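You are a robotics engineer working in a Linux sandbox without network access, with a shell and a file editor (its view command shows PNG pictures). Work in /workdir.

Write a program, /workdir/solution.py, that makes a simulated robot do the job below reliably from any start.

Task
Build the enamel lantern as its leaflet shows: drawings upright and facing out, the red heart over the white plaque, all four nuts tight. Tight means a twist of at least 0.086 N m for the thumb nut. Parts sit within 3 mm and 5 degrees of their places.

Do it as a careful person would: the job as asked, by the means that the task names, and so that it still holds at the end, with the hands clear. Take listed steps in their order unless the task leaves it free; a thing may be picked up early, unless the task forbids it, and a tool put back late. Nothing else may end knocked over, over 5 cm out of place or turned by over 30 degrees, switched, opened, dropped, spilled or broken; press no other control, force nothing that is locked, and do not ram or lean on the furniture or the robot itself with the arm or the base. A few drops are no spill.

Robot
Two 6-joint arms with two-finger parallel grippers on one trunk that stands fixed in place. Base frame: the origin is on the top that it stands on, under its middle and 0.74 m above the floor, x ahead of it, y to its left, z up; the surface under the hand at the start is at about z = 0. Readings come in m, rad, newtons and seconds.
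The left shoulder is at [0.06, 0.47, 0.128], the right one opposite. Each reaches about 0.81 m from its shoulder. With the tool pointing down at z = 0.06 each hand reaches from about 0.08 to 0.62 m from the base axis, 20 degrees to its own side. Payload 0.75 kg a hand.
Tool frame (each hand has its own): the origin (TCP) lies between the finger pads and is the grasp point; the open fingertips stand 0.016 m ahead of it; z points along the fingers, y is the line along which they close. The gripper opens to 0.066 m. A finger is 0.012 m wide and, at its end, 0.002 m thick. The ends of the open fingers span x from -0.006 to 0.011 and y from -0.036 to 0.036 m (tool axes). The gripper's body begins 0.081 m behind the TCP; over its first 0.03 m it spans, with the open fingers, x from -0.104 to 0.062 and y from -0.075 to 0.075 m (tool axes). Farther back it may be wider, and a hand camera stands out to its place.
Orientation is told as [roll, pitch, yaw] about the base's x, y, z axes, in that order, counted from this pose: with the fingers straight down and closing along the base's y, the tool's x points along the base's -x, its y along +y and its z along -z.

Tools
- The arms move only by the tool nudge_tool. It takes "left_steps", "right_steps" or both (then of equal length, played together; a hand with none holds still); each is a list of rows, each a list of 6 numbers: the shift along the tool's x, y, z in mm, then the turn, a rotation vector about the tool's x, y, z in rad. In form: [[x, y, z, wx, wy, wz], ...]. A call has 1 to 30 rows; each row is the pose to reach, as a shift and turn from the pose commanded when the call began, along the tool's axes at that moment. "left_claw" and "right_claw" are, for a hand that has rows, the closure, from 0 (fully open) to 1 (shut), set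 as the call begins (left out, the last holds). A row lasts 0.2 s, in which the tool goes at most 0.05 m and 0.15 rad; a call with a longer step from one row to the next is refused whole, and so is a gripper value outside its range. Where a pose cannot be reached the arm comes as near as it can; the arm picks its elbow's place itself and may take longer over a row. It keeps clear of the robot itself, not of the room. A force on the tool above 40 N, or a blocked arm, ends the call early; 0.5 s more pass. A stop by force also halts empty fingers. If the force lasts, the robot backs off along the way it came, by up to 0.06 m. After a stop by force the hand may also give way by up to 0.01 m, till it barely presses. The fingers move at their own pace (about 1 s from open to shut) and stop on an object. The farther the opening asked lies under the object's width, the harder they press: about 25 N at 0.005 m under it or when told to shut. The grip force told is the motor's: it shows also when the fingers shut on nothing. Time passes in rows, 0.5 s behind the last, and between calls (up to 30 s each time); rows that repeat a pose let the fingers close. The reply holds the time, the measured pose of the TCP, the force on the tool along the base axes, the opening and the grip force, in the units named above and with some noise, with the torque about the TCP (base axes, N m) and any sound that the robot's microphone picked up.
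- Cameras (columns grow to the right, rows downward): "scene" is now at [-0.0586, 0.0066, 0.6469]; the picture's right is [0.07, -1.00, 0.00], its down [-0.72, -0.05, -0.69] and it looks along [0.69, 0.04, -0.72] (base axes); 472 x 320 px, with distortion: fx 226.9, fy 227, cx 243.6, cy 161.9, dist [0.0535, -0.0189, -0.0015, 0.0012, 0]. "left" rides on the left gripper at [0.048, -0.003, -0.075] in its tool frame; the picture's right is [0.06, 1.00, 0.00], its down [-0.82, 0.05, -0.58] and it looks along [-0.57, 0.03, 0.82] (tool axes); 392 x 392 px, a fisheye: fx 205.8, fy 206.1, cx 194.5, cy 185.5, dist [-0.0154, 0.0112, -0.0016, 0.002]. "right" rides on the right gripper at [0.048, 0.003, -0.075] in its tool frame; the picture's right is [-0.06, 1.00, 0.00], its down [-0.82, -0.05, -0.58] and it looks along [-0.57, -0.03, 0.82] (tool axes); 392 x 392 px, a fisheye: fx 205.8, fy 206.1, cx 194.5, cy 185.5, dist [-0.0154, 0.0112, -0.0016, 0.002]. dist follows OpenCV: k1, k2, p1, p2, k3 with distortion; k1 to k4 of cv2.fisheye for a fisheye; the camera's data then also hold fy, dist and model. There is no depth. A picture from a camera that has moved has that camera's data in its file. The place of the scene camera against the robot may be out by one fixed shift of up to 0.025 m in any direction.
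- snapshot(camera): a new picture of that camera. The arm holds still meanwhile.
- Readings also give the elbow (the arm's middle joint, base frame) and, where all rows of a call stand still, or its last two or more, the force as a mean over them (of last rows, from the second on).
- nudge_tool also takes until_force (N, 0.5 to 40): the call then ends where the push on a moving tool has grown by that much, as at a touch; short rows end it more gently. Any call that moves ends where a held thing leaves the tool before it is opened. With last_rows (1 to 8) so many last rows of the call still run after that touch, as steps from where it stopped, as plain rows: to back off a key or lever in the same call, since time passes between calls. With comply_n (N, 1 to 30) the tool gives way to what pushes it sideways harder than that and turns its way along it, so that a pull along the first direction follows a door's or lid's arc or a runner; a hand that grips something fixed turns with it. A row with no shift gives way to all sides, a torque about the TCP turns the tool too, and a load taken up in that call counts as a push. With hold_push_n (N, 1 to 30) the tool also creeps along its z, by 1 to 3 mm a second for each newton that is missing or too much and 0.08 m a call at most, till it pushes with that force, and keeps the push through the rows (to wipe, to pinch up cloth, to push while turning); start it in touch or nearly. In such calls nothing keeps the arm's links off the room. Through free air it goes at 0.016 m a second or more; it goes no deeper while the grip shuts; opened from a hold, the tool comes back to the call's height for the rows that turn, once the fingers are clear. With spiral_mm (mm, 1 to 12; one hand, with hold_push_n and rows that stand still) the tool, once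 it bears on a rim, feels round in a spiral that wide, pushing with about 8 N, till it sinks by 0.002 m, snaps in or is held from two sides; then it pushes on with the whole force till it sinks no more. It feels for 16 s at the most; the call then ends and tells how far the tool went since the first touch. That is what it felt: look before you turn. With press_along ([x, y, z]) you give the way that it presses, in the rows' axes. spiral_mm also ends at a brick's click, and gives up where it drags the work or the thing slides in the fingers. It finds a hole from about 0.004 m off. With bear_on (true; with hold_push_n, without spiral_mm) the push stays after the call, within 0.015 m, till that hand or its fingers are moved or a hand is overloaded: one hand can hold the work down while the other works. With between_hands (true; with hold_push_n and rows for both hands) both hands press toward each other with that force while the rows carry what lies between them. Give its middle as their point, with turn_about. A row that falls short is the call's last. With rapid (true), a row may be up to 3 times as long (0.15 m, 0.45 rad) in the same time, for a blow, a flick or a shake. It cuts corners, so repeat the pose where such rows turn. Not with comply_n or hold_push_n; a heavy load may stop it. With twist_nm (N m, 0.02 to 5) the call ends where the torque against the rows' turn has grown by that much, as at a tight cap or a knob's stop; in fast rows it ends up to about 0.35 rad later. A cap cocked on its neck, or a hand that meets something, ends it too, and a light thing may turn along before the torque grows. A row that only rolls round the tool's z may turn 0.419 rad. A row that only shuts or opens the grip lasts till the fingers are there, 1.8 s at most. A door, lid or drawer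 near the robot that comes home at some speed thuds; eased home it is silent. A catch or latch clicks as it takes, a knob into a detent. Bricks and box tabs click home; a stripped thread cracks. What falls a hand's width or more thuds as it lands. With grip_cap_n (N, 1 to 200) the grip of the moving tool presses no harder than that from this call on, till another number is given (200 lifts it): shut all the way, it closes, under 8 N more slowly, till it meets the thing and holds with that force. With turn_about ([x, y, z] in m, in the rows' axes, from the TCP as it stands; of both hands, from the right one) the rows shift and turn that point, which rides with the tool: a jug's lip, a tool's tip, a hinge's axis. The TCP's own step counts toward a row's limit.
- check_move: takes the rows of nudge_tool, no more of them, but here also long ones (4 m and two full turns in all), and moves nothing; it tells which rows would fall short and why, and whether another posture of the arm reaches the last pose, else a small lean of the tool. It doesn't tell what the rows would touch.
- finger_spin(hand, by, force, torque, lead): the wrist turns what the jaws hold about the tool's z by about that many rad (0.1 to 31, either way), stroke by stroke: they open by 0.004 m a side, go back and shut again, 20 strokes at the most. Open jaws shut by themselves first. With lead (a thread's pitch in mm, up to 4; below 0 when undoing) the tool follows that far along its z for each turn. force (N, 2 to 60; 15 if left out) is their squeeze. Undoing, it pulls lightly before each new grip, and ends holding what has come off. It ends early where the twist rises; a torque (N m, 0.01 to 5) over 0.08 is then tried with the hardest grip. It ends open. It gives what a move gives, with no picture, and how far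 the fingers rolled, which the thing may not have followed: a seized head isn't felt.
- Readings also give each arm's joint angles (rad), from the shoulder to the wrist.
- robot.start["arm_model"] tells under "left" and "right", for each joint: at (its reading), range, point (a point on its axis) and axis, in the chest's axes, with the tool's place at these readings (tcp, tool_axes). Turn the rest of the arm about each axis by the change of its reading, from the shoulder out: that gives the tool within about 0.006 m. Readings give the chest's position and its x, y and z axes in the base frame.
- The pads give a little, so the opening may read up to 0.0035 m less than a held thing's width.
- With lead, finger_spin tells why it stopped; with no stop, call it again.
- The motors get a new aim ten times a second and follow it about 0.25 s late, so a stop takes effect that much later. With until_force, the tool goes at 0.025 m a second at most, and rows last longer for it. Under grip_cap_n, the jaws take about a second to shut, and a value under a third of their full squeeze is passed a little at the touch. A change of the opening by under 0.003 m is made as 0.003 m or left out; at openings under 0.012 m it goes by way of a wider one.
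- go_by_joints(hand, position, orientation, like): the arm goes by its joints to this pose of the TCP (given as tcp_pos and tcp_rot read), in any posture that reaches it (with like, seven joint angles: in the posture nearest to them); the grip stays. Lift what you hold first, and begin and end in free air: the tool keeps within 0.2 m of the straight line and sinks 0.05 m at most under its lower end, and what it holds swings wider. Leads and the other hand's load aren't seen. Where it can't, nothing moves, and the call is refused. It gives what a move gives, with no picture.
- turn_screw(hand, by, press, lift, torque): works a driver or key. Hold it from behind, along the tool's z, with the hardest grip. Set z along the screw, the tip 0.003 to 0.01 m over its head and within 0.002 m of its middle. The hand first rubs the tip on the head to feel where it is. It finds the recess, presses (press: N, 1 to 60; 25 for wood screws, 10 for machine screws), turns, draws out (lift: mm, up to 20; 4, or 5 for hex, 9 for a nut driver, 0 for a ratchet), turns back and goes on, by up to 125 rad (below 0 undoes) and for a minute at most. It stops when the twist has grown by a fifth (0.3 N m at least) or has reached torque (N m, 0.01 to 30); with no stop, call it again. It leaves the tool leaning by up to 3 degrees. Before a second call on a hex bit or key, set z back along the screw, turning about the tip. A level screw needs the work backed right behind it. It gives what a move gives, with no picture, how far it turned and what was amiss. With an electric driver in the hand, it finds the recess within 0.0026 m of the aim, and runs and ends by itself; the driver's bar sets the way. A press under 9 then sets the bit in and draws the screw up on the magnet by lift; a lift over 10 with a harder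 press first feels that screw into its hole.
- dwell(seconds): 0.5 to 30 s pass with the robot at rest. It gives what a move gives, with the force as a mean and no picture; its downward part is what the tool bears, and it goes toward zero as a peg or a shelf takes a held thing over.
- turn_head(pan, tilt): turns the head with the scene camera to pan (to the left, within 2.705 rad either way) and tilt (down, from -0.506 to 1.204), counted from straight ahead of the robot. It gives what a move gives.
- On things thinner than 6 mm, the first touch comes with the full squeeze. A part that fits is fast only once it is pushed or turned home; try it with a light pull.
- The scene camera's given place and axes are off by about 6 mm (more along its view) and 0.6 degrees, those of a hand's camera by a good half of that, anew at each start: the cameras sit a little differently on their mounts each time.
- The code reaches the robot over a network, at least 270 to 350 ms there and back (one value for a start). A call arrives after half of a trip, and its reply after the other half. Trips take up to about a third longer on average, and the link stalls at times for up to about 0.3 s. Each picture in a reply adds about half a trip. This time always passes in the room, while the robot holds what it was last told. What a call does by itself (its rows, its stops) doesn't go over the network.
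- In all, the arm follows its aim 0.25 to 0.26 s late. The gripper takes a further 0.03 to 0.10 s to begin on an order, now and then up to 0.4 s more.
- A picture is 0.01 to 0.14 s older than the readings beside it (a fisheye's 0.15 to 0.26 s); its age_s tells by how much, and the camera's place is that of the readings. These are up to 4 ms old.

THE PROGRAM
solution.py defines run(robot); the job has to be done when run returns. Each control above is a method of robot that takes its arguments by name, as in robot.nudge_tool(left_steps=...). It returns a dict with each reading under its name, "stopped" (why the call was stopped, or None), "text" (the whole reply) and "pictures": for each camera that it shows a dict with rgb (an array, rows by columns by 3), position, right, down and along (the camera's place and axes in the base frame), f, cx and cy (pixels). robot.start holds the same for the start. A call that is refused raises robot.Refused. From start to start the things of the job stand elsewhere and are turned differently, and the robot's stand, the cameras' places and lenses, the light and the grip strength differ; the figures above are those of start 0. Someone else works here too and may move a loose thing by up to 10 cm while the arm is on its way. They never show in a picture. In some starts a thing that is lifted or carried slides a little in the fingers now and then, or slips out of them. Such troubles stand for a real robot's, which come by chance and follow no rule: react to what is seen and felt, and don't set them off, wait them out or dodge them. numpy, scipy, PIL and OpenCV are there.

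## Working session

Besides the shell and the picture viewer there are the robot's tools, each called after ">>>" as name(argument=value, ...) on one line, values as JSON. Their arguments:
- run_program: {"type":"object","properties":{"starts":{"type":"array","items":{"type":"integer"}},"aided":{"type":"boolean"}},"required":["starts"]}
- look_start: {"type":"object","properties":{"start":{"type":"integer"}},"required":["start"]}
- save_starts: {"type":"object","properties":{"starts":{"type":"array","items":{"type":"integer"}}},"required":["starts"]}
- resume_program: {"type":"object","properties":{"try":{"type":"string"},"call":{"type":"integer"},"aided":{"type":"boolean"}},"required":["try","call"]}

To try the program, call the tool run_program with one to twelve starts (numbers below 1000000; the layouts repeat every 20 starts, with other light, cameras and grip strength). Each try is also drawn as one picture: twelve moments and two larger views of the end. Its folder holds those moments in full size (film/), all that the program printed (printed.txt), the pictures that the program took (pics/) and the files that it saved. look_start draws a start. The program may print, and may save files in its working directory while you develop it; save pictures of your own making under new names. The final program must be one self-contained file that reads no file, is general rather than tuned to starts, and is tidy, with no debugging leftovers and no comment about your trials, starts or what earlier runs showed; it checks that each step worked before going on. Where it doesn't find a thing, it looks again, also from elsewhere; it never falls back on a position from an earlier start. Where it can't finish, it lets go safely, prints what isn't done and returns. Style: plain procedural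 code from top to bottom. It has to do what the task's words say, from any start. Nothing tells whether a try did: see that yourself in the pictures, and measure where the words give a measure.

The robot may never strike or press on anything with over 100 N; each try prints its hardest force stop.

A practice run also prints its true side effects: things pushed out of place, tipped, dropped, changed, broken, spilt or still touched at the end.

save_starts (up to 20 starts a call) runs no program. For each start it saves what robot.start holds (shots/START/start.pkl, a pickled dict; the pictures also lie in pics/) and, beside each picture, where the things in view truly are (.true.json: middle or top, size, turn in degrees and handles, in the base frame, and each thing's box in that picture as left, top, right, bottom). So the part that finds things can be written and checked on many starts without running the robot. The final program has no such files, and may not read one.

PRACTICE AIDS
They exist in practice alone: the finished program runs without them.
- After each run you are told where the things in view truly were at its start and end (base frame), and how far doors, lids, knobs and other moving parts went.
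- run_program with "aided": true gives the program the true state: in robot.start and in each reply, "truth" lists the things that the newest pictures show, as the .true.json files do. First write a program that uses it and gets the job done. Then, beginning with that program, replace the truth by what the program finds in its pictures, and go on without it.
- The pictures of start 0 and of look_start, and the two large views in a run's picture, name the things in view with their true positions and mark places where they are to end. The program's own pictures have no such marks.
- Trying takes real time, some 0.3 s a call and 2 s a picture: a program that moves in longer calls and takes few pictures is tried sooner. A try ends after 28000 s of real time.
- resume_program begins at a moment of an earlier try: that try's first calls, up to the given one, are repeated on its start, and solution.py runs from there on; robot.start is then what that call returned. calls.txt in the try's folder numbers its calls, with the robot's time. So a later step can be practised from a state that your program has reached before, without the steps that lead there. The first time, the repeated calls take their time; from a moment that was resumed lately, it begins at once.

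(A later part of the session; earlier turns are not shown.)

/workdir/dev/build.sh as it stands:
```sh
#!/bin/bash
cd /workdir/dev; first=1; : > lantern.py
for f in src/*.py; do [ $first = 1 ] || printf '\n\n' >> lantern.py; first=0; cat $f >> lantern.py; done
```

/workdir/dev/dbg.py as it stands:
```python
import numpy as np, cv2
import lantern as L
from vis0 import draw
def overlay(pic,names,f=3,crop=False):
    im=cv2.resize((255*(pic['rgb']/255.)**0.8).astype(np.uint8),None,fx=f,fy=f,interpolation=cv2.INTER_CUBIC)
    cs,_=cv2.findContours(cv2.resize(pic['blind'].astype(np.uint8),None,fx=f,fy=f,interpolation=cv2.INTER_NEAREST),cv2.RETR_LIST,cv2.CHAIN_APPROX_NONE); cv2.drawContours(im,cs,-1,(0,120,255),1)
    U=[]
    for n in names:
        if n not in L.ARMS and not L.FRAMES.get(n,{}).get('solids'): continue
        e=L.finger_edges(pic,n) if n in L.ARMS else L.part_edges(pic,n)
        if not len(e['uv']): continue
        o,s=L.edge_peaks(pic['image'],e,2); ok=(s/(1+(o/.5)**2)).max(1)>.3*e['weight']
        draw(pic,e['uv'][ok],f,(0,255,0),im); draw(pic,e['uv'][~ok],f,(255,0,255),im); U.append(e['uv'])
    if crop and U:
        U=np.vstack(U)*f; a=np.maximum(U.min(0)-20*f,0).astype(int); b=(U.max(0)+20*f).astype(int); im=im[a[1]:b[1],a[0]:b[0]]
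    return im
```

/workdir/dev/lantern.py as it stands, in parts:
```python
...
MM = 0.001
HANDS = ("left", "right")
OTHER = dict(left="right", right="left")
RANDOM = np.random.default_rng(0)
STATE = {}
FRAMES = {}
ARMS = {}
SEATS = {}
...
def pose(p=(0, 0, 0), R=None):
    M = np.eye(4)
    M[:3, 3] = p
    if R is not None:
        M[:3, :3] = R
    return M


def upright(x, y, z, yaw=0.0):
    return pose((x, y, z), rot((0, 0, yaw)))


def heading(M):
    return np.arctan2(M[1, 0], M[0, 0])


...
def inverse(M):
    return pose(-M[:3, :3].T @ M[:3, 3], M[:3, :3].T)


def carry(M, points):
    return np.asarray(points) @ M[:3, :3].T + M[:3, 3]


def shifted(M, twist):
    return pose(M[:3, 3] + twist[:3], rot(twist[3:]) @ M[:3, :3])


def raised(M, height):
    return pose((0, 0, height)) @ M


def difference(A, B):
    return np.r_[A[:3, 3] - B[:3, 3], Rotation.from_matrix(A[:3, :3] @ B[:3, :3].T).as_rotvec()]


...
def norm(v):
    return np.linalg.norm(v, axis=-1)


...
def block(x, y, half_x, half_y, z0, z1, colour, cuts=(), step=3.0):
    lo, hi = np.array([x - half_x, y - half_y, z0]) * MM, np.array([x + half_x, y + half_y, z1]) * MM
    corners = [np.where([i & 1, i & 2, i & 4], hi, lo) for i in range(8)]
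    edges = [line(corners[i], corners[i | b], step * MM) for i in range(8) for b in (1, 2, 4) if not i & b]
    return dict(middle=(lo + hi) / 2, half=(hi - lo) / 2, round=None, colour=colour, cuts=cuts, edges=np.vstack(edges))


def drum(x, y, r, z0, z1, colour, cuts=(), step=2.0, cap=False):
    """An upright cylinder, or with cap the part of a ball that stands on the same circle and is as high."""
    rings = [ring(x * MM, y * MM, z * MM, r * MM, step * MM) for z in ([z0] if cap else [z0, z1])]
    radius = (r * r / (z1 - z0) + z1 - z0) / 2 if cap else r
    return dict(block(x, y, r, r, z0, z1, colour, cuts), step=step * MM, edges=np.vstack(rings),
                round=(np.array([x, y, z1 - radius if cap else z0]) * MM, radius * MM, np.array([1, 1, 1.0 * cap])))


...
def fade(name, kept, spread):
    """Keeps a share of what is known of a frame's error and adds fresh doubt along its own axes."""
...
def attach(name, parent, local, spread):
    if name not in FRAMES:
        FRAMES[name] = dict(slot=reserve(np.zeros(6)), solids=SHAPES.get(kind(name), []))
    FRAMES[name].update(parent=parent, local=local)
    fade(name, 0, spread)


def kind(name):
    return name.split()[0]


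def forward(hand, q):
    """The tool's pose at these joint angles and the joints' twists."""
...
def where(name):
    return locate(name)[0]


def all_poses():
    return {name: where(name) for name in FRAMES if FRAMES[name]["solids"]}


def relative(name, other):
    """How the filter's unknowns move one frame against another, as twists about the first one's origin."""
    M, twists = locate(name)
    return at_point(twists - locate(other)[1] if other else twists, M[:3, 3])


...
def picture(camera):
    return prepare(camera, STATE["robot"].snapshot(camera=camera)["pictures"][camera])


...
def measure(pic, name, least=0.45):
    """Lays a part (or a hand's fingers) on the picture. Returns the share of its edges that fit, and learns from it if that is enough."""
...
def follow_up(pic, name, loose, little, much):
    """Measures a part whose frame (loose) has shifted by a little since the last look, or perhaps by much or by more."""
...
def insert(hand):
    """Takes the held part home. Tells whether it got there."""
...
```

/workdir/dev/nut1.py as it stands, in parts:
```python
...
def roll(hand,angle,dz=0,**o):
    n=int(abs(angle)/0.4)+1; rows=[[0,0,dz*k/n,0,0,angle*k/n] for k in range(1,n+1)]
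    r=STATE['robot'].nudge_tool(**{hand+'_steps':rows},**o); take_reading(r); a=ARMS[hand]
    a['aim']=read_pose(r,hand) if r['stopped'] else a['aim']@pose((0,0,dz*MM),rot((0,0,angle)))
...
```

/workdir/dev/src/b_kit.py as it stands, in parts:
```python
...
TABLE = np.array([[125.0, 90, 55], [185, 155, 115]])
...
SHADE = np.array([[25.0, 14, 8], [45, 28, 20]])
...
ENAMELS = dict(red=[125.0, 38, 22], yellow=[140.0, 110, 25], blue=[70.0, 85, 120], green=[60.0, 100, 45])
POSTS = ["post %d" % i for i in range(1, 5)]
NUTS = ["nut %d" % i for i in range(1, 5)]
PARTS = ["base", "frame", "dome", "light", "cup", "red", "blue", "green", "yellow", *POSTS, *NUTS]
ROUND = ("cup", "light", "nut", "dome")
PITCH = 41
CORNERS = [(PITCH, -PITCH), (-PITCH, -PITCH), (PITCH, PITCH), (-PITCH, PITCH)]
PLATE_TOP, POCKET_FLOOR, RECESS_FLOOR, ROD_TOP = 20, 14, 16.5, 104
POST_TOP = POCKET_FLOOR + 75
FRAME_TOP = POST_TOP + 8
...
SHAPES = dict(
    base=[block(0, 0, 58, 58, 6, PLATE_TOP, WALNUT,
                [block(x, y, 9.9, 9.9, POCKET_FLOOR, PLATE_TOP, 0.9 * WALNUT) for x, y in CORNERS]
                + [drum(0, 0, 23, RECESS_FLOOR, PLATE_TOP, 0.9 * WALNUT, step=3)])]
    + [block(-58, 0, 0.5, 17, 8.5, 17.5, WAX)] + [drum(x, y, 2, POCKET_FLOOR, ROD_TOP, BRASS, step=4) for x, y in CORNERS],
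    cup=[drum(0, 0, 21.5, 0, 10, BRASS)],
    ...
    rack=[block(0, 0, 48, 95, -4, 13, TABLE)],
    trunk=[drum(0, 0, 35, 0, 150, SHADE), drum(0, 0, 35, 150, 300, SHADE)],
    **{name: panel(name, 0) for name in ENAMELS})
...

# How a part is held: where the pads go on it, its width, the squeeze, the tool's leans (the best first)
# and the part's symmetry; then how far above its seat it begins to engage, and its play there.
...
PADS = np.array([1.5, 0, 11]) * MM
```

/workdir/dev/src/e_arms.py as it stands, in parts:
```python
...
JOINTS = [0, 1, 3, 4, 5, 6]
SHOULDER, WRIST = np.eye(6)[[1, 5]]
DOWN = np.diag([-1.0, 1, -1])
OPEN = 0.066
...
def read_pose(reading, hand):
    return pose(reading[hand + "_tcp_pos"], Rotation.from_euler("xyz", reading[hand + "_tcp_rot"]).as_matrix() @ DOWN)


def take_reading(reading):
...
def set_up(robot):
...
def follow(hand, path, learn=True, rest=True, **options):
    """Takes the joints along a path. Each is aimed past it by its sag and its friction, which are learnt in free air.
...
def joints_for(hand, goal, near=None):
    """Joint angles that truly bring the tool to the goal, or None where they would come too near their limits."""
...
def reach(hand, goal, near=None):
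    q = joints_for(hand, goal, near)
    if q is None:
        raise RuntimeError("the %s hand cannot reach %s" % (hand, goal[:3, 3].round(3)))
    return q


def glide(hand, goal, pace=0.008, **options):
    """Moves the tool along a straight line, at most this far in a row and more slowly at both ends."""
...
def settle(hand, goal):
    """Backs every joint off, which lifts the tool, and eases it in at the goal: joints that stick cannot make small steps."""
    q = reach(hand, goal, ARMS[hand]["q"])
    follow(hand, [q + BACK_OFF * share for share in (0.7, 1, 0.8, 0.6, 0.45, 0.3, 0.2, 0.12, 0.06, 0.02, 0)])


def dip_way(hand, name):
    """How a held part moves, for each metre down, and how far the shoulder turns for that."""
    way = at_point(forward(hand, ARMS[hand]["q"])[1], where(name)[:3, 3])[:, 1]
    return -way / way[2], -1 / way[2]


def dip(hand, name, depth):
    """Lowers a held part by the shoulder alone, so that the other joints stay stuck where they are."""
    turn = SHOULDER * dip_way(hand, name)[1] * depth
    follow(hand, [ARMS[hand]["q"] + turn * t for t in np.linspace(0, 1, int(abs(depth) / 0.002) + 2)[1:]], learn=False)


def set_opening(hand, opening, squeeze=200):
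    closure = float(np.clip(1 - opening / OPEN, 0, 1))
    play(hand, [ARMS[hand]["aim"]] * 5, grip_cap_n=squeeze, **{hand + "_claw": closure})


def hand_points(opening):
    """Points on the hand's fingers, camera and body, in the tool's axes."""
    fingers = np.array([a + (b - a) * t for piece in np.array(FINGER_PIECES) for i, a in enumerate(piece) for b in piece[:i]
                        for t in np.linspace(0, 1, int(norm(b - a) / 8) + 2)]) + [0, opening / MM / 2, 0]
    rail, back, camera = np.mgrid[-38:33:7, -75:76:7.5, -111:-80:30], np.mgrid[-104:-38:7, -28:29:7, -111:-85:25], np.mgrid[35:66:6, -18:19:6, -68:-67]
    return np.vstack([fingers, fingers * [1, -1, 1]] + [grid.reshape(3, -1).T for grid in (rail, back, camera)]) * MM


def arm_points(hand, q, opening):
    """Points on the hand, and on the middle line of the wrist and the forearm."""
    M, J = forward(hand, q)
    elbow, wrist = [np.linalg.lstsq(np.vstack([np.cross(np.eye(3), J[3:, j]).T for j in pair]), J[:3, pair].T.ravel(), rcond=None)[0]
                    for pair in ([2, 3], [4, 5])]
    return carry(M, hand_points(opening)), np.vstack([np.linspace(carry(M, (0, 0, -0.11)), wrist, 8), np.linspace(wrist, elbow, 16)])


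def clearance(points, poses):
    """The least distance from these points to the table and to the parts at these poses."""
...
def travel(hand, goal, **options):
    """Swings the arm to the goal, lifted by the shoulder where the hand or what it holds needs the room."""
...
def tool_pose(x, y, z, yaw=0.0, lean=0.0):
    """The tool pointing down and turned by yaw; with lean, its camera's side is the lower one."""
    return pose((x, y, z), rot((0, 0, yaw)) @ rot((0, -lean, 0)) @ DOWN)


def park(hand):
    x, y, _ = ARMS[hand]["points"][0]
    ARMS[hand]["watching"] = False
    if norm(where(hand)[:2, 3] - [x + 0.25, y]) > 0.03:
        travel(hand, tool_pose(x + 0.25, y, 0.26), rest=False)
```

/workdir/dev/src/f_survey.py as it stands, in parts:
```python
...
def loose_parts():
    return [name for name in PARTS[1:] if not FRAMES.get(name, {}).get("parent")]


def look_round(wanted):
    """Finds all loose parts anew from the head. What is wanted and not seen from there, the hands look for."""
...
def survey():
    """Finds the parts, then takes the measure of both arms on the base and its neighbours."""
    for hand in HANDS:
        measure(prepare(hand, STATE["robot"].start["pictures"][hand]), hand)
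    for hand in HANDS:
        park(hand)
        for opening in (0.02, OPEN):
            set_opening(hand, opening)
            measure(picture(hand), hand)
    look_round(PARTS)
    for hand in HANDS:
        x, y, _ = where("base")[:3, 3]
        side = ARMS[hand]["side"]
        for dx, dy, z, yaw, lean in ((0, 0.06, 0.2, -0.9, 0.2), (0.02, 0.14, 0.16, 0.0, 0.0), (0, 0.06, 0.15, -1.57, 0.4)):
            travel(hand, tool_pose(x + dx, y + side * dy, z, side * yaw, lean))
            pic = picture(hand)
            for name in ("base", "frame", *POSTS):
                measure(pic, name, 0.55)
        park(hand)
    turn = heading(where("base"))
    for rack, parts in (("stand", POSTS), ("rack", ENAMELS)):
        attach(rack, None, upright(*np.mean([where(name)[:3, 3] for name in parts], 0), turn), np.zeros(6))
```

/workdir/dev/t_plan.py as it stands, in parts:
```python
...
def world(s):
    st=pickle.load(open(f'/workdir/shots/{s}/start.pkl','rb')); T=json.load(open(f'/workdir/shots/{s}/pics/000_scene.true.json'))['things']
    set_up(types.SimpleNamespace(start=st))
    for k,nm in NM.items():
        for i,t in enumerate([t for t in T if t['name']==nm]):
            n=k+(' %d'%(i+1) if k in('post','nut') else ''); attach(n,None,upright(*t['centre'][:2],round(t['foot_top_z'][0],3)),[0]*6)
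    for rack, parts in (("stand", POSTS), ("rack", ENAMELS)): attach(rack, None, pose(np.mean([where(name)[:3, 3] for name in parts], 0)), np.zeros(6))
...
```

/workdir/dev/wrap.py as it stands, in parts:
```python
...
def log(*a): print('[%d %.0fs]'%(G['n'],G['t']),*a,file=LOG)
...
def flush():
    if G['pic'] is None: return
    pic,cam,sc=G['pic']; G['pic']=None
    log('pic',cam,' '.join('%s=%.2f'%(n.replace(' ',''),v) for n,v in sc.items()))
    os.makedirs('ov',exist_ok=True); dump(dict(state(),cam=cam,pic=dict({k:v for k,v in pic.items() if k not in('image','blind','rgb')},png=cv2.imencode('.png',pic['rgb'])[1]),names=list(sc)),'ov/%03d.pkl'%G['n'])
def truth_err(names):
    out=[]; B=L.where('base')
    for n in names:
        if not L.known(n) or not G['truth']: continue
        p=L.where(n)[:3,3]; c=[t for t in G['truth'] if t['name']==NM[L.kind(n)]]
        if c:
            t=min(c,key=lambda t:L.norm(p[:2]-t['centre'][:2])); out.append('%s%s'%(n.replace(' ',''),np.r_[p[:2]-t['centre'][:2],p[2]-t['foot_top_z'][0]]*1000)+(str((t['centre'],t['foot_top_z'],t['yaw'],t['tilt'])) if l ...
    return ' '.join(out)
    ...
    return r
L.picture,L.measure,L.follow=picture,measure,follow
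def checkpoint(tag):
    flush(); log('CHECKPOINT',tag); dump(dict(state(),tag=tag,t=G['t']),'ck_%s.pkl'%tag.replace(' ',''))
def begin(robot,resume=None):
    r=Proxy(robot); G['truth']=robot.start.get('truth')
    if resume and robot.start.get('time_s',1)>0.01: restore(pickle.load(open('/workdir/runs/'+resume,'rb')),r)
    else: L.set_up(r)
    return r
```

```bash
cd /workdir; python - <<'E'
def sub(p,*pairs):
    s=open(p).read()
    for a,b in pairs:
        assert s.count(a)==1,(p,a,s.count(a)); s=s.replace(a,b)
    open(p,'w').write(s)
s=open('dev/src/b_kit.py').read()
a=s.index("# How a part is held"); b=s.index("PADS = ")
s=s[:a]+'''# How a part is held: where the pads go on it, its width, the squeeze, the tool's leans (the best first) and the part's
# symmetry; then how far above its seat it begins to engage, how far it must sink to be in, and its play there.
GRIPS = dict(
    base=dict(at=(0, 40.5, 21), width=35, squeeze=200),
    cup=dict(at=(0, 0, 10.5), width=43, squeeze=9, leans=(0, 0.15, 0.3), turns=24, mouth=3.5, sinks=2.2, play=1.0),
    light=dict(at=(0, 0, 15), width=38, squeeze=7, leans=(0, 0.15, 0.3), turns=24, mouth=9, sinks=3.5, play=0.9),
    post=dict(at=(0, 0, 58), width=18, squeeze=200, leans=(0.45, 0.6, 0.3, 0), turns=4, mouth=ROD_TOP - POCKET_FLOOR, sinks=3.5, play=0.9),
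    frame=dict(at=(0, 42.5, 0), width=25, squeeze=200, leans=(0, 0.2, 0.35), turns=4, mouth=ROD_TOP - POST_TOP, sinks=3.5, play=0.8),
    nut=dict(at=(-1.5, 0, 8.5), width=20, squeeze=200, leans=(0,), turns=24, mouth=ROD_TOP - FRAME_TOP, sinks=1.1, play=0.9),
    dome=dict(at=(0, 0, 31), width=16, squeeze=200, leans=(0, 0.2, 0.4), turns=24, mouth=6, sinks=3, play=1.0),
    **{name: dict(at=(0, 0, 51), width=2, squeeze=200, leans=(0.4, 0.2, 0, -0.2, -0.4), turns=1, mouth=70, sinks=3.5, play=0.9)
       for name in ENAMELS})
'''+s[b:]
open('dev/src/b_kit.py','w').write(s)
sub('dev/src/b_kit.py',("    trunk=[drum(0, 0, 35, 0, 150, SHADE), drum(0, 0, 35, 150, 300, SHADE)],",
 "    cradle=[block(0, 0, 50, 50, -9, 0, TABLE)],\n    trunk=[drum(0, 0, 50, 0, 50, SHADE), drum(0, 0, 35, 50, 300, SHADE)],"))
sub('dev/src/f_survey.py',('(("stand", POSTS), ("rack", ENAMELS))','(("stand", POSTS), ("rack", ENAMELS), ("cradle", ["frame"]))'),
 ('    turn = heading(where("base"))\n','    turn, STATE["board"] = heading(where("base")), where("base")\n'),
 ('    look_round(PARTS)\n','    look_round(["base", "frame", *ENAMELS, *POSTS])\n'))
sub('dev/src/e_arms.py',("def set_opening(",'''def roll(hand, angle, step=0.4, wait=0, **options):
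    """Turns the tool about its own axis, after some rows at rest for the fingers. Returns why it was stopped, if it was."""
    arm, n = ARMS[hand], int(abs(angle) / step) + 1
    rows = [[0, 0, 0, 0, 0, float(angle * max(k, 0) / n)] for k in range(1 - wait, n + 1)]
    reading = STATE["robot"].nudge_tool(**{hand + "_steps": rows}, **options)
    take_reading(reading)
    arm["aim"] = read_pose(reading, hand) if reading["stopped"] else arm["aim"] @ upright(0, 0, 0, angle)
    return reading["stopped"]


def roll_angle(hand, q):
    """The last joint's angle, counted in the sense that tightens a nut."""
    M, J = forward(hand, q)
    return q[5] * np.sign(J[3:, 5] @ M[:3, 2])


def set_opening('''),("SHOULDER, WRIST = np.eye(6)[[1, 5]]","SHOULDER = np.eye(6)[1]"))
E
cat > dev/src/g_handling.py <<'E'
# ---------------------------------------------------------------- taking a part

STILL = [0.05, 0.05, 0, 0, 0, 0.5]
MOVED = [4, 4, 0, 0, 0, 50]
TIPPED = [4, 4, 2, 70, 70, 0]
CREEP = [0.1, 0.02, 0.1, 0.7, 3, 0.7]
SLIP = [2, 0.05, 2, 2, 80, 2]
SLIDE = [2, 0.05, 2, 2, 10, 2]


def grip_on(name, turn, lean):
    """The tool's pose in the part's frame."""
    return upright(0, 0, 0, turn) @ tool_pose(*np.array(GRIPS[kind(name)]["at"]) * MM, 0, lean) @ pose(-PADS)


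def jaws_for(name):
    return min((GRIPS[kind(name)]["width"] + 16) * MM, OPEN)


def effort(hand, name, tool, height):
    """What it costs to have the tool at this pose and to come down to it from that height: infinite if it cannot be."""
    top = joints_for(hand, raised(tool, height))
    if top is None or joints_for(hand, tool, top) is None:
        return np.inf
    poses = {other: M for other, M in all_poses().items() if other not in (name, "cradle")}
    room = min(clearance(carry(raised(tool, h), hand_points(jaws_for(name))), poses) for h in (0, 0.015, 0.03))
    stretch = norm(tool[:2, 3] - ARMS[hand]["points"][0, :2])
    strain = 0.15 * abs(top[5]) + 0.3 * abs(top[3]) + max(0.7 - top[2], 0) + 4 * max(stretch - 0.5, 0)
    return np.inf if room < 0.0015 else strain + 150 * max(0.008 - room, 0)


def approach_height(name, seat):
    return max(GRIPS[kind(name)]["mouth"] + 20, ROD_TOP + 12 - seat[2, 3] / MM) * MM


def plan(name, start, goal, height):
    """The best hand and grip for taking a part from one pose to another, and by what angle to turn the second for them; or None."""
    rules, best, least = GRIPS[kind(name)], None, np.inf
    turns = np.array([-0.5, 0.5]) * np.pi if name in ENAMELS else np.arange(rules["turns"]) * 2 * np.pi / rules["turns"]
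    for hand in HANDS:
        for rank, lean in enumerate(rules["leans"]):
            if least < 0.5 * rank:
                continue
            take = np.array([effort(hand, name, start @ grip_on(name, turn, lean), 0.045) for turn in turns])
            if np.isinf(take.min()):
                continue
            give = np.array([effort(hand, name, goal @ grip_on(name, turn, lean), height) for turn in turns])
            a, b = [(take + give).argmin()] * 2 if name in ENAMELS else (take.argmin(), give.argmin())
            if take[a] + give[b] + 0.5 * rank < least:
                least = take[a] + give[b] + 0.5 * rank
                best = hand, grip_on(name, turns[a], lean), upright(0, 0, 0, turns[b] - turns[a])
    return best


def look_at(hand, name):
    if follow_up(picture(hand), name, name, STILL, TIPPED if name == "dome" else MOVED) < 0.45:
        raise RuntimeError("the %s is not where it was" % kind(name))


def come_down(name, hand, grip):
    """Brings the open hand over a part, looking at it on the way. A panel is looked at from the front, as it is all edge from above."""
    park(OTHER[hand])
    view = pose((-0.015, 0, 0)) @ grip_on(name, 0, 0.15) if name in ENAMELS else grip
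    travel(hand, raised(where(name) @ view, 0.045), **{hand + "_claw": 0.0})
    look_at(hand, name)
    (travel if name in ENAMELS else glide)(hand, raised(where(name) @ grip, 0.022), **{hand + "_claw": 1 - jaws_for(name) / OPEN})
    if name not in ENAMELS:
        look_at(hand, name)


def close_on(name, hand, grip):
    rules = GRIPS[kind(name)]
    glide(hand, where(name) @ grip, pace=0.005)
    for _ in range(3):
        if norm(difference(where(name) @ grip, where(hand))[:3]) > 0.0016:
            settle(hand, where(name) @ grip)
    set_opening(hand, 0, rules["squeeze"])
    if abs(ARMS[hand]["opening"] / MM - rules["width"] + 1.5) > 3.5:
        raise RuntimeError("the grip on the %s is not right" % kind(name))


def take(name, hand, grip):
    """Grips a part. The pads centre it and square it up; along them it stays as it was."""
    close_on(name, hand, grip)
    held = inverse(where(hand)) @ where(name)
    attach(hand + " grip", hand, pose(PADS), [0.7, 0.2, 0.7, 6, 15, 6])
    attach(name, hand + " grip", pose(-PADS) @ shifted(held, difference(inverse(grip), held) * [0, 1, 0, 1, 0, 1]), np.zeros(6))
    FRAMES[name]["solids"] = SHAPES[kind(name)]
    ARMS[hand]["held"] = name


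def see_held(pic, hand):
    """Measures where a part now sits in the fingers. Returns how well it was seen."""
    name = ARMS[hand]["held"]
    if name in ENAMELS and pic["lens"] == hand + " lens":
        measure(pic, name)
        return 0.0
    in_recess = name == "cup" and where(name)[2, 3] < 0.055
    return follow_up(pic, name, hand + " grip", CREEP, np.array(SLIDE if name in NUTS else SLIP) * (0.1 if in_recess else 1))


def pick(name, hand, grip):
    come_down(name, hand, grip)
    take(name, hand, grip)
    ARMS[hand]["taken"] = where(name)
    glide(hand, raised(where(hand), 0.045), pace=0.006)
    if name not in ENAMELS:
        see_held(picture(hand), hand)


def bring(hand, goal):
    """The tool's pose that has the held part at the goal."""
    return goal @ inverse(where(ARMS[hand]["held"])) @ where(hand)


def let_go(hand, parent, local, spread):
    """Opens the fingers on a part that now rests on its parent, and lifts the hand off it."""
    name = ARMS[hand]["held"]
    set_opening(hand, min(jaws_for(name), ARMS[hand]["opening"] + 0.012))
    attach(name, parent, local, spread)
    ARMS[hand]["held"] = None
    glide(hand, raised(where(hand), 0.025), pace=0.006)


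def set_down(hand, spot):
    """Stands the held part on the board or the table."""
    travel(hand, bring(hand, raised(spot, 0.04)))
    see_held(picture(hand), hand)
    glide(hand, bring(hand, raised(spot, 0.012)))
    settle(hand, bring(hand, raised(spot, 0.012)))
    glide(hand, bring(hand, raised(spot, -0.002)), pace=0.003, learn=False)
    let_go(hand, None, where(ARMS[hand]["held"]), [1, 1, 1, 0, 0, 10])


# ---------------------------------------------------------------- fitting a part

def seat_of(name):
    """Where a part belongs. A panel's seat follows the two posts whose grooves take it, the dome's the frame."""
    M = where("base") @ SEATS[name]
    if name == "dome":
        M[:2, 3] = where("frame")[:2, 3]
    if name not in ENAMELS:
        return M
    shifts = []
    for end in carry(M, [(0, -0.034, 0.07), (0, 0.034, 0.07)]):
        post = min(POSTS, key=lambda post: norm(where(post)[:2, 3] - end[:2]))
        shifts.append((carry(where(post) @ inverse(seat_of(post)), end) - end) @ M[:3, :3])
    return M @ upright(*np.mean(shifts, 0)[:2], 0, (shifts[0][0] - shifts[1][0]) / 0.068)


def off_seat(name):
    return difference(where(name), seat_of(name))


def viewpoints(hand):
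    """Poses from which the other hand sees the held part from the side, clear of this hand; the best first."""
    name, other = ARMS[hand]["held"], OTHER[hand]
    mouth = raised(seat_of(name), GRIPS[kind(name)]["mouth"] * MM)
    ways = [ARMS[hand]["q"], reach(hand, bring(hand, raised(mouth, -0.012)), ARMS[hand]["q"])]
    body, bones = [cKDTree(np.vstack(points)) for points in zip(*[arm_points(hand, q, 0.03) for q in ways])]
    poses, found = all_poses(), []
    for yaw, lean, far in product(np.arange(-2.1, 0.1, 0.26) * ARMS[other]["side"], (0.75, 0.95), (0.16, 0.18, 0.2, 0.23, 0.26)):
        M = tool_pose(0, 0, 0, yaw, lean)
        M[:3, 3] = mouth[:3, 3] - carry(M @ FRAMES[other + " mount"]["local"], (0, -0.15 * far, far))
        q = joints_for(other, M)
        if q is None:
            continue
        points, middle = arm_points(other, q, OPEN)
        gaps = [tree.query(P)[0].min() - girth for tree, P, girth in ((body, points, 0), (bones, points, 0.04), (body, middle, 0.04), (bones, middle, 0.08))]
        if min(gaps) > 0.035 and clearance(points, poses) > 0.02 and clearance(middle, poses) > 0.06:
            askew = np.arccos(abs(where(hand)[:2, 1] @ [np.cos(yaw), np.sin(yaw)])) * (name in ENAMELS)
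            found.append((max(askew, 0.3) ** 2 + 8 * far + 0.2 * abs(q[3]), M))
    return [M for _, M in sorted(found, key=lambda item: item[0])]


def watch(hand):
    """Brings the other hand's camera to where it sees the held part from the side."""
    for view in viewpoints(hand)[:1]:
        ARMS[OTHER[hand]]["watching"] = True
        travel(OTHER[hand], view, **{OTHER[hand] + "_claw": 0.0})


def see_lantern(pic):
    follow_up(pic, "base", "base", STILL, MOVED)
    for name in ["frame"] if FRAMES["frame"]["parent"] == "base" else POSTS:
        if FRAMES[name]["parent"] == "base":
            measure(pic, name, 0.55)


def sight(hand):
    """Measures the lantern so far and the held part in new pictures. Tells whether the part was seen."""
    best = 0.0
    for camera in [OTHER[hand]] * ARMS[OTHER[hand]].get("watching", False) + [hand]:
        pic = picture(camera)
        see_lantern(pic)
        best = max(best, see_held(pic, hand))
    return best > (0.3 if ARMS[hand]["held"] == "cup" else 0.45)


def line_up(hand, height):
    """Holds the part at this height, looking and correcting until a dip would take it into its seat. Tells whether it got so far."""
    name = ARMS[hand]["held"]
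    rules = GRIPS[kind(name)]
    for tries in range(12):
        if not sight(hand):
            return False
        slant = dip_way(hand, name)[0] * [1, 1, 0, 0, 0, 0] * (height - rules["mouth"] * MM)
        goal = shifted(raised(seat_of(name), height), -slant)
        miss = difference(goal, where(name))
        log("line_up", name, miss * 1000, "sd", np.sqrt(np.diag(relative(name, "base") @ STATE["cov"] @ relative(name, "base").T)) * 1000)
        aside = norm(miss[:2]) + abs(miss[5]) * SHAPES[kind(name)][0]["half"][1] * (kind(name) not in ROUND)
        if aside < (0.6 + 0.12 * tries) * rules["play"] * MM and abs(miss[2]) < 0.0025 and norm(miss[3:5]) < 0.02:
            return True
        settle(hand, bring(hand, goal))
    return False


def enter(hand):
    """Lines the held part up over its seat and dips it, again and again until it is seen to have gone in."""
    name = ARMS[hand]["held"]
    rules, high = GRIPS[kind(name)], approach_height(name, SEATS[name])
    mouth, sinks = rules["mouth"] * MM, rules["sinks"] * MM
    travel(hand, bring(hand, raised(seat_of(name), high)))
    if name in ENAMELS or name in NUTS:
        watch(hand)
    for _ in range(5):
        if sight(hand):
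            glide(hand, bring(hand, raised(seat_of(name), mouth + 0.014)), pace=0.015)
            if line_up(hand, mouth + 0.0035):
                dip(hand, name, off_seat(name)[2] - mouth + sinks + 0.0035)
                log("dipped", (off_seat(name)[2] - mouth) * 1000)
                if sight(hand) and off_seat(name)[2] < mouth - sinks:
                    log("seen", (off_seat(name)[2] - mouth) * 1000, off_seat(name) * 1000)
                    return park(OTHER[hand])
                log("seen NOT IN", (off_seat(name)[2] - mouth) * 1000, off_seat(name) * 1000)
        glide(hand, raised(where(hand), high - RANDOM.uniform(0, 0.006) - off_seat(name)[2]), pace=0.01)
    raise RuntimeError("the %s would not enter its seat" % kind(name))


def seated(hand, name):
    """Looks at a part that was let go of. Tells whether it is down in its seat."""
    pic, spread = picture(hand), [0.5, 0.5, 0.1, 3, 3, 30 if name in POSTS else 5]
    attach(name, "base", SEATS[name], spread)
    follow_up(pic, "base", "base", STILL, MOVED)
    score = follow_up(pic, name, name, np.zeros(6), [1, 1, 3, 30, 30, 30])
    miss = off_seat(name)
    log("placed", miss * 1000, score)
    if score > 0.45 and (miss[2] > 0.003 or norm(miss[3:5]) > 0.08):
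        return False
    attach(name, "base", SEATS[name], spread)
    measure(pic, name)
    return True


def lower(hand):
    """Takes a part that has entered its seat all the way down. If it hangs, it is rocked and tried again."""
    name = ARMS[hand]["held"]
    for tries in range(4):
        while off_seat(name)[2] > 0.011:
            aim = max(off_seat(name)[2] - 0.025, 0.008)
            glide(hand, bring(hand, raised(seat_of(name), aim)), pace=0.005)
            log("down", off_seat(name) * 1000)
            if off_seat(name)[2] > aim + 0.004:
                break
        height = max(off_seat(name)[2] - 0.013, -0.002)
        for turn in (0.08, -0.08, 0) if tries else (0,):
            glide(hand, bring(hand, raised(seat_of(name), height) @ upright(0, 0, 0, turn * (name in POSTS))), pace=0.002, learn=False)
        log("home", off_seat(name) * 1000)
        if off_seat(name)[2] > 0.008:
            sight(hand)
            continue
        grip = inverse(where(name)) @ where(hand)
        let_go(hand, "base", SEATS[name], np.zeros(6))
        if seated(hand, name):
            return
        take(name, hand, grip)
    raise RuntimeError("the %s would not go down" % kind(name))


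def centre_on(hand, name):
    """Sets the open hand upright on a nut's rod, with the fingertips just above the frame."""
    for _ in range(3):
        pic = picture(hand)
        see_lantern(pic)
        fade(name, 1, [0, 0, 0.8, 0, 0, 0])
        score = measure(pic, name)
        goal = tool_pose(*carry(seat_of(name), (0, 0, 0.0185)), heading(where(hand) @ pose(R=DOWN)))
        miss = difference(goal, where(hand))
        log("centre", miss * 1000, "nut", off_seat(name)[:3] * 1000, score)
        if norm(miss[:2]) < 0.0018 and abs(miss[2]) < 0.0013 and norm(miss[3:]) < 0.025:
            return
        settle(hand, goal)


def screw_down(hand):
    """Runs a nut down in strokes of nearly a turn until the twist rises, then proves it with a new grip and a slow turn."""
    arm = ARMS[hand]
    name, turned, home, tight = arm["held"], 0.0, False, False
    for stroke in range(14):
        before = roll_angle(hand, arm["q"])
        if home:
            stopped = roll(hand, 0.3, step=0.025, twist_nm=PROOF_TWIST)
        else:
            stopped = roll(hand, WIND - before, twist_nm=RUNNING_TWIST)
        turned += roll_angle(hand, arm["q"]) - before
        rose = bool(stopped) and "left the tool" not in stopped
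        log("stroke", stroke, turned, stopped, STATE["reading"][hand + "_ft_torque"])
        tight, home = home and rose and turned > LEAST_TURNING, rose
        follow(hand, [arm["q"]], learn=False)
        set_opening(hand, OPEN if stopped else jaws_for(name))
        if arm["held"]:
            attach(name, "base", SEATS[name] @ pose((0, 0, 0.004)), [0.2, 0.2, 1, 0, 0, 0])
            arm["held"] = None
        if tight:
            return
        if stopped:
            centre_on(hand, name)
        roll(hand, (0 if home else -WIND) - roll_angle(hand, arm["q"]))
        centre_on(hand, name)
        set_opening(hand, 0)
        if arm["opening"] < 0.015:
            raise RuntimeError("the nut is not on its rod")
    raise RuntimeError("the nut would not tighten")
E
cat > dev/src/z_run.py <<'E'
# ---------------------------------------------------------------- the job

WIND = 2.7
RUNNING_TWIST, PROOF_TWIST = 0.06, 0.11
LEAST_TURNING = 30


def steps():
    """The leaflet's steps: which parts may serve, and their seat on the base."""
    return [(["cup"], pose((0, 0, RECESS_FLOOR * MM))), (["light"], pose((0, 0, (RECESS_FLOOR + 1) * MM))),
            *[(POSTS, pose((x * MM, y * MM, POCKET_FLOOR * MM))) for x, y in CORNERS],
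            *[([name], upright(0, 0, (POST_TOP - 70) * MM, side * np.pi / 2) @ pose((-PITCH * MM, 0, 0)))
              for name, side in (("yellow", 1), ("red", 0), ("blue", -1), ("green", 2))],
            (["frame"], pose((0, 0, POST_TOP * MM))),
            *[(NUTS, pose((x * MM, y * MM, FRAME_TOP * MM))) for x, y in CORNERS],
            (["dome"], pose((0, 0, (FRAME_TOP - 6) * MM)))]


def lift_clear(hand):
    glide(hand, raised(where(hand), np.clip(0.14 - where(hand)[2, 3], 0.015, 0.1)), pace=0.02, rest=False)


def draw_base_near():
    """Slides the base toward the robot if a rod is beyond both hands' reach. It is held between its edge and its recess."""
    rods = carry(where("base"), np.c_[CORNERS, np.zeros(4)] * MM)
    if np.min([norm(rods[:, :2] - arm["points"][0, :2]) for arm in ARMS.values()], 0).max() < 0.545:
        return
    grip = grip_on("base", np.pi / 2, 0)
    hand = min(HANDS, key=lambda hand: effort(hand, "base", where("base") @ grip, 0.11))
    come_down("base", hand, grip)
    close_on("base", hand, grip)
    before = where(hand)
    glide(hand, pose((-0.04, 0, 0)) @ before, pace=0.004, learn=False)
    follow(hand, [ARMS[hand]["q"]], learn=False)
    FRAMES["base"]["local"] = pose(difference(where(hand), before)[:3] * [1, 1, 0]) @ FRAMES["base"]["local"]
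    fade("base", 1, MOVED)
    set_opening(hand, jaws_for("base"))
    glide(hand, raised(where(hand), 0.03), pace=0.006)
    look_at(hand, "base")
    lift_clear(hand)


def shared_spots(name):
    """Level places that both hands reach, the roomiest first. The board's edges are left out."""
    poses, spots = {other: M for other, M in all_poses().items() if other != name}, []
    for x, y in product(np.arange(0.09, 0.35, 0.01), np.arange(-0.1, 0.11, 0.01)):
        along = carry(inverse(STATE["board"]), (x, y, 0))[0]
        stretch = max(norm(arm["points"][0, :2] - [x, y]) for arm in ARMS.values())
        if stretch < 0.565 and along < 0.12 and abs(along + 0.112) > 0.025:
            room = min(clearance(np.array([[x, y, 0.1]]), poses), 3 * clearance(np.array([[x, y, 0.03]]), poses) - 0.01)
            spots.append((room - 0.1 * stretch, pose((x, y, 0.006 if along > -0.112 else 0.001))))
    return [M for _, M in sorted(spots, key=lambda item: -item[0])]


def pass_over(name, seat):
    """Moves a part to where the hand that reaches its seat can take it."""
    for spot in shared_spots(name)[:40:4]:
        first = plan(name, where(name), spot, 0.04)
        if first and plan(name, spot, where("base") @ seat, approach_height(name, seat)):
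            hand, grip, turn = first
            log("plan pass", name, hand, spot[:3, 3] * 1000)
            pick(name, hand, grip)
            set_down(hand, spot @ turn)
            look_at(hand, name)
            return lift_clear(hand)
    raise RuntimeError("no hand can take the %s to its seat" % kind(name))


def clear_hands():
    """Puts back what a hand still holds, opens the fingers and lifts both hands out of the way."""
    for hand in sorted(HANDS, key=lambda hand: not ARMS[hand].get("watching")):
        arm = ARMS[hand]
        if arm["held"]:
            name = arm["held"]
            glide(hand, raised(where(hand), max(0.125 - where(name)[2, 3], 0.005)))
            set_down(hand, arm["taken"])
        set_opening(hand, min(arm["opening"] + 0.01, OPEN))
        if not arm.get("watching"):
            glide(hand, raised(where(hand), np.clip(0.16 - where(hand)[2, 3], 0.005, 0.04)), pace=0.015)
        park(hand)


def fit(names, seat):
    """Fits one of these parts to the seat, beginning anew where something goes wrong. Returns its name."""
    for attempt in range(5):
        try:
            free = [name for name in names if name in loose_parts()]
            if attempt or not any(map(known, free)):
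                look_round(free[:1])
            if not any(map(known, free)):
                raise RuntimeError("the %s is nowhere to be seen" % kind(names[0]))
            name = max(filter(known, free), key=lambda name: where(name)[1, 3] * (-1 if name in NUTS else 1))
            route = plan(name, where(name), where("base") @ seat, approach_height(name, seat))
            if not route:
                pass_over(name, seat)
                route = plan(name, where(name), where("base") @ seat, approach_height(name, seat))
            hand, grip, turn = route
            SEATS[name] = seat @ turn
            if name in NUTS:
                q = reach(hand, seat_of(name) @ grip)
                SEATS[name] = SEATS[name] @ upright(0, 0, 0, WIND + roll_angle(hand, q))
            log("plan", name, hand, difference(where(name) @ grip, pose(R=DOWN)) * 1000)
            pick(name, hand, grip)
            enter(hand)
            (screw_down if name in NUTS else lower)(hand)
            lift_clear(hand)
            return name
        except RuntimeError as trouble:
            print(trouble)
            log("FAIL", trouble)
            clear_hands()
    raise RuntimeError("could not fit the " + kind(names[0]))


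def run(robot):
    set_up(robot)
    survey()
    draw_base_near()
    for names, seat in steps():
        fit(names, seat)
    clear_hands()
E
bash dev/build.sh
cat > dev/t_all.py <<'E'
import sys; sys.path.insert(0,'/workdir/dev')
from t_plan import *
for s in eval(sys.argv[1]):
    world(s); out=[]; t0=time.time(); STATE['board']=where('base'); attach('cradle',None,where('frame'),[0]*6)
    attach('nut 4',None,where('base')@pose((-0.065,0.295,0)),[0]*6)
    rods = carry(where("base"), np.c_[CORNERS, np.zeros(4)] * MM)
    if np.min([norm(rods[:, :2] - arm["points"][0, :2]) for arm in ARMS.values()], 0).max() > 0.545:
        out.append('pull'+str(np.round([effort(h,'base',where('base')@grip_on('base',np.pi/2,0),0.11) for h in HANDS],1))); attach('base',None,pose((-0.037,0,0))@where('base'),[0]*6)
    for names,seat in steps():
        n=max([m for m in names if m in loose_parts()],key=lambda n:where(n)[1,3]*(-1 if n in NUTS else 1)); h=approach_height(n,seat); tag=n[:2]+':'
        p=plan(n,where(n),where('base')@seat,h)
        if not p:
            for i,spot in enumerate(shared_spots(n)[:40:4]):
                p=plan(n,where(n),spot,0.04) and plan(n,spot,where('base')@seat,h)
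                if p: tag+='via%d(%d,%d)'%(i,*spot[:2,3]*1000); break
        if not p: out.append(tag+'NONE'); SEATS[n]=seat; attach(n,'base',seat,[0]*6); continue
        hand,grip,turn=p; SEATS[n]=seat@turn; tag+='%s%.1f'%(hand[0],np.arccos(-grip[2,2]))
        if n in NUTS: SEATS[n]=SEATS[n]@upright(0,0,0,WIND+roll_angle(hand,reach(hand,seat_of(n)@grip)))
        if n in NUTS or n in ENAMELS:
            ARMS[hand]['q']=reach(hand,raised(seat_of(n)@grip,h)); ARMS[hand]['held']=n; attach(n,hand,inverse(grip),[0]*6); V=viewpoints(hand)
            tag+=' n%d'%len(V)+(' d%.0f'%(1000*norm((V[0]@FRAMES['left mount']['local'])[:3,3]-raised(seat_of(n),GRIPS[kind(n)]['mouth']*MM)[:3,3])) if V else '')+(' w%.1f'%roll_angle(hand,ARMS[hand]['q']) if n in NUTS else '')
        out.append(tag); attach(n,'base',SEATS[n],[0]*6)
    print(s,'%.0fs'%(time.time()-t0),'|'.join(out),flush=True)
E
(python dev/t_all.py "[0,1,3,6,7]" > tmp/o1.txt 2>&1 &); python dev/t_all.py "[4,9,13,16,18]" > tmp/o2.txt 2>&1; sleep 20; cat tmp/o1.txt tmp/o2.txt
```

```text
0 21s cu:l0.0|li:l0.0|po:l0.5|po:l0.5|po:l0.5|po:l0.5|ye:r0.4 n24 d182|re:r0.4 n37 d182|bl:r0.4 n26 d202|gr:r0.4 n40 d233|fr:r0.0|nu:via0(119,0)r0.0 n31 d202 w-2.7|nu:l0.0 n42 d202 w-2.7|nu:l0.0 n33 d202 w-2.7|nu:l0.0 n30 d202 w-2.7|do:l0.0
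1 24s pull[0.9 0.1]|cu:l0.0|li:l0.0|po:l0.5|po:l0.5|po:l0.5|po:l0.5|ye:r0.4 n22 d233|re:r0.4 n35 d182|bl:r0.4 n26 d202|gr:r0.4 n35 d202|fr:r0.0|nu:r0.0 n28 d202 w-2.7|nu:via0(119,0)r0.0 n21 d202 w-2.7|nu:l0.0 n33 d202 w-2.7|nu:l0.0 n30 d202 w-2.7|do:l0.2
3 22s cu:l0.0|li:l0.0|po:l0.5|po:l0.5|po:l0.5|po:l0.5|ye:r0.4 n23 d233|re:r0.4 n35 d182|bl:r0.4 n26 d202|gr:r0.4 n36 d233|fr:r0.0|nu:via0(119,0)r0.0 n29 d202 w-2.7|nu:l0.0 n45 d182 w-2.7|nu:l0.0 n31 d202 w-2.7|nu:l0.0 n30 d202 w-2.7|do:l0.0
6 26s pull[inf 0.1]|cu:via0(119,0)r0.0|li:l0.2|po:l0.6|po:l0.5|po:l0.5|po:l0.5|ye:r0.4 n22 d233|re:r0.4 n35 d182|bl:r0.4 n26 d202|gr:r0.4 n35 d202|fr:r0.0|nu:r0.0 n28 d202 w-2.7|nu:via0(119,0)r0.0 n20 d202 w-2.7|nu:l0.0 n34 d202 w-2.7|nu:l0.0 n35 d202 w-2.7|do:l0.2
4 23s cu:l0.0|li:l0.0|po:l0.5|po:l0.5|po:l0.5|po:l0.5|ye:r0.4 n16 d233|re:r0.4 n26 d182|bl:r0.4 n25 d202|gr:r0.4 n33 d233|fr:r0.0|nu:r0.0 n27 d202 w-2.7|nu:via0(90,69)r0.0 n17 d202 w-2.7|nu:l0.0 n32 d202 w-2.7|nu:l0.0 n29 d202 w-2.7|do:l0.0
9 18s cu:l0.0|li:l0.0|po:l0.5|po:l0.5|po:l0.5|po:l0.5|ye:r0.4 n17 d233|re:r0.4 n35 d202|bl:r0.4 n26 d202|gr:r0.4 n32 d233|fr:r0.0|nu:l0.0 n45 d202 w-2.7|nu:l0.0 n41 d202 w-2.7|nu:l0.0 n23 d202 w-2.7|nu:l0.0 n21 d202 w-2.7|do:l0.0
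13 19s cu:l0.0|li:l0.0|po:l0.5|po:l0.5|po:l0.5|po:l0.5|ye:r0.4 n16 d233|re:r0.4 n30 d233|bl:r0.4 n26 d202|gr:r0.4 n33 d233|fr:r0.0|nu:l0.0 n44 d182 w-2.7|nu:l0.0 n42 d202 w-2.7|nu:l0.0 n27 d202 w-2.7|nu:l0.0 n22 d202 w-2.7|do:l0.0
16 19s cu:l0.0|li:l0.0|po:l0.5|po:l0.5|po:l0.5|po:l0.5|ye:r0.4 n22 d233|re:r0.4 n35 d182|bl:r0.4 n26 d202|gr:r0.4 n36 d233|fr:r0.0|nu:via0(119,0)r0.0 n29 d202 w-2.7|nu:l0.0 n45 d182 w-2.7|nu:l0.0 n30 d202 w-2.7|nu:l0.0 n28 d202 w-2.7|do:l0.0
18 18s cu:l0.0|li:l0.0|po:l0.5|po:l0.5|po:l0.5|po:l0.5|ye:r0.4 n20 d233|re:r0.4 n32 d182|bl:r0.4 n28 d202|gr:r0.4 n38 d202|fr:r0.0|nu:l0.0 n42 d182 w-2.7|nu:l0.0 n40 d202 w-2.7|nu:l0.0 n29 d202 w-2.7|nu:l0.0 n23 d202 w-2.7|do:l0.0
```

```bash
cd /workdir; python - <<'E'
p='dev/wrap.py'; s=open(p).read()
s=s.replace("L.picture,L.measure,L.follow=picture,measure,follow","""_centre=L.centre_on
def centre(hand,name):
    _centre(hand,name); log('true',truth_err(['base',name]))
L.picture,L.measure,L.follow,L.centre_on=picture,measure,follow,centre""")
open(p,'w').write(s)
E
cat > solution.py <<'E'
import sys; sys.path.insert(0,'/workdir/dev')
from wrap import *
from lantern import *
def run(robot):
    r=begin(robot,'027_start8/ck_nuts.pkl'); STATE['board']=pose((0,-0.004,0))@where('base'); attach('cradle',None,STATE['board']@pose((-0.05,-0.185,0.0095)),[0]*6)
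    try:
        for i in (11,12,15):
            names,seat=steps()[i]; checkpoint('%s%d'%(kind(names[0]),i)); n=L.fit(names,seat); log(truth_err(['base',n]))
        clear_hands(); checkpoint('end')
    except Exception: log(traceback.format_exc())
    flush()
E
```

```text
(no output)
```

>>> resume_program(try="027_start8", call=183, aided=true)

```text
start 8: the program ran to its end; ended at 991 s after 249 calls; force stops 0; side effects: none; picture: runs/031_start8/film.png
truly, at the start (base frame, m): lantern base middle [0.237, -0.045, 0.057], turned -89.0 degrees; candle cup middle [0.255, 0.08, 0.011], turned 91.0 degrees; tea light middle [0.238, 0.189, 0.015], turned 11.0 degrees; grooved post middle [0.345, 0.071, 0.058], turned -89.0 degrees; grooved post middle [0.345, 0.131, 0.058], turned -89.0 degrees; grooved post middle [0.344, 0.191, 0.058], turned -89.0 degrees; grooved post middle [0.343, 0.251, 0.058], turned -89.0 degrees; red heart panel middle [0.358, -0.284, 0.045], turned -89.0 degrees; yellow star panel middle [0.291, -0.184, 0.045], turned -89.0 degrees; green leaf panel middle [0.292, -0.284, 0.045], turned -89.0 degrees; blue flower panel middle [0.357, -0.184, 0.045], turned -89.0 degrees; top frame middle [0.189, -0.231, 0.019], turned -89.0 degrees; copper dome middle [0.162, 0.351, 0.018], turned -40.0 degrees; thumb nut middle [0.17, 0.069, 0.014], turned 91.0 degrees; thumb nut middle [0.17, 0.129, 0.014], turned 91.0 degrees; thumb nut middle [0.286, 0.17, 0.014], turned 158.0 degrees
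truly, at the end (base frame, m): lantern base middle [0.235, -0.042, 0.057], turned -93.0 degrees; candle cup middle [0.256, 0.08, 0.011], turned 91.0 degrees; tea light middle [0.238, 0.189, 0.015], turned 11.0 degrees; grooved post middle [0.196, 0.001, 0.057], turned -92.0 degrees; grooved post middle [0.192, -0.081, 0.056], turned 178.0 degrees; grooved post middle [0.274, -0.085, 0.056], turned 177.0 degrees; red heart panel middle [0.358, -0.283, 0.045], turned -89.0 degrees; yellow star panel middle [0.291, -0.184, 0.045], turned -89.0 degrees; green leaf panel middle [0.292, -0.284, 0.045], turned -89.0 degrees; blue flower panel middle [0.356, -0.183, 0.045], turned -89.0 degrees; top frame middle [0.235, -0.042, 0.098], turned -93.0 degrees; copper dome middle [0.236, -0.042, 0.114], turned -69.0 degrees; thumb nut middle [0.274, -0.084, 0.11], turned -148.0 degrees; thumb nut middle [0.192, -0.081, 0.11], turned -170.0 degrees; thumb nut middle [0.287, 0.171, 0.014], turned 158.0 degrees; thumb nut middle [0.195, 0.25, 0.014], turned 87.0 degrees
```

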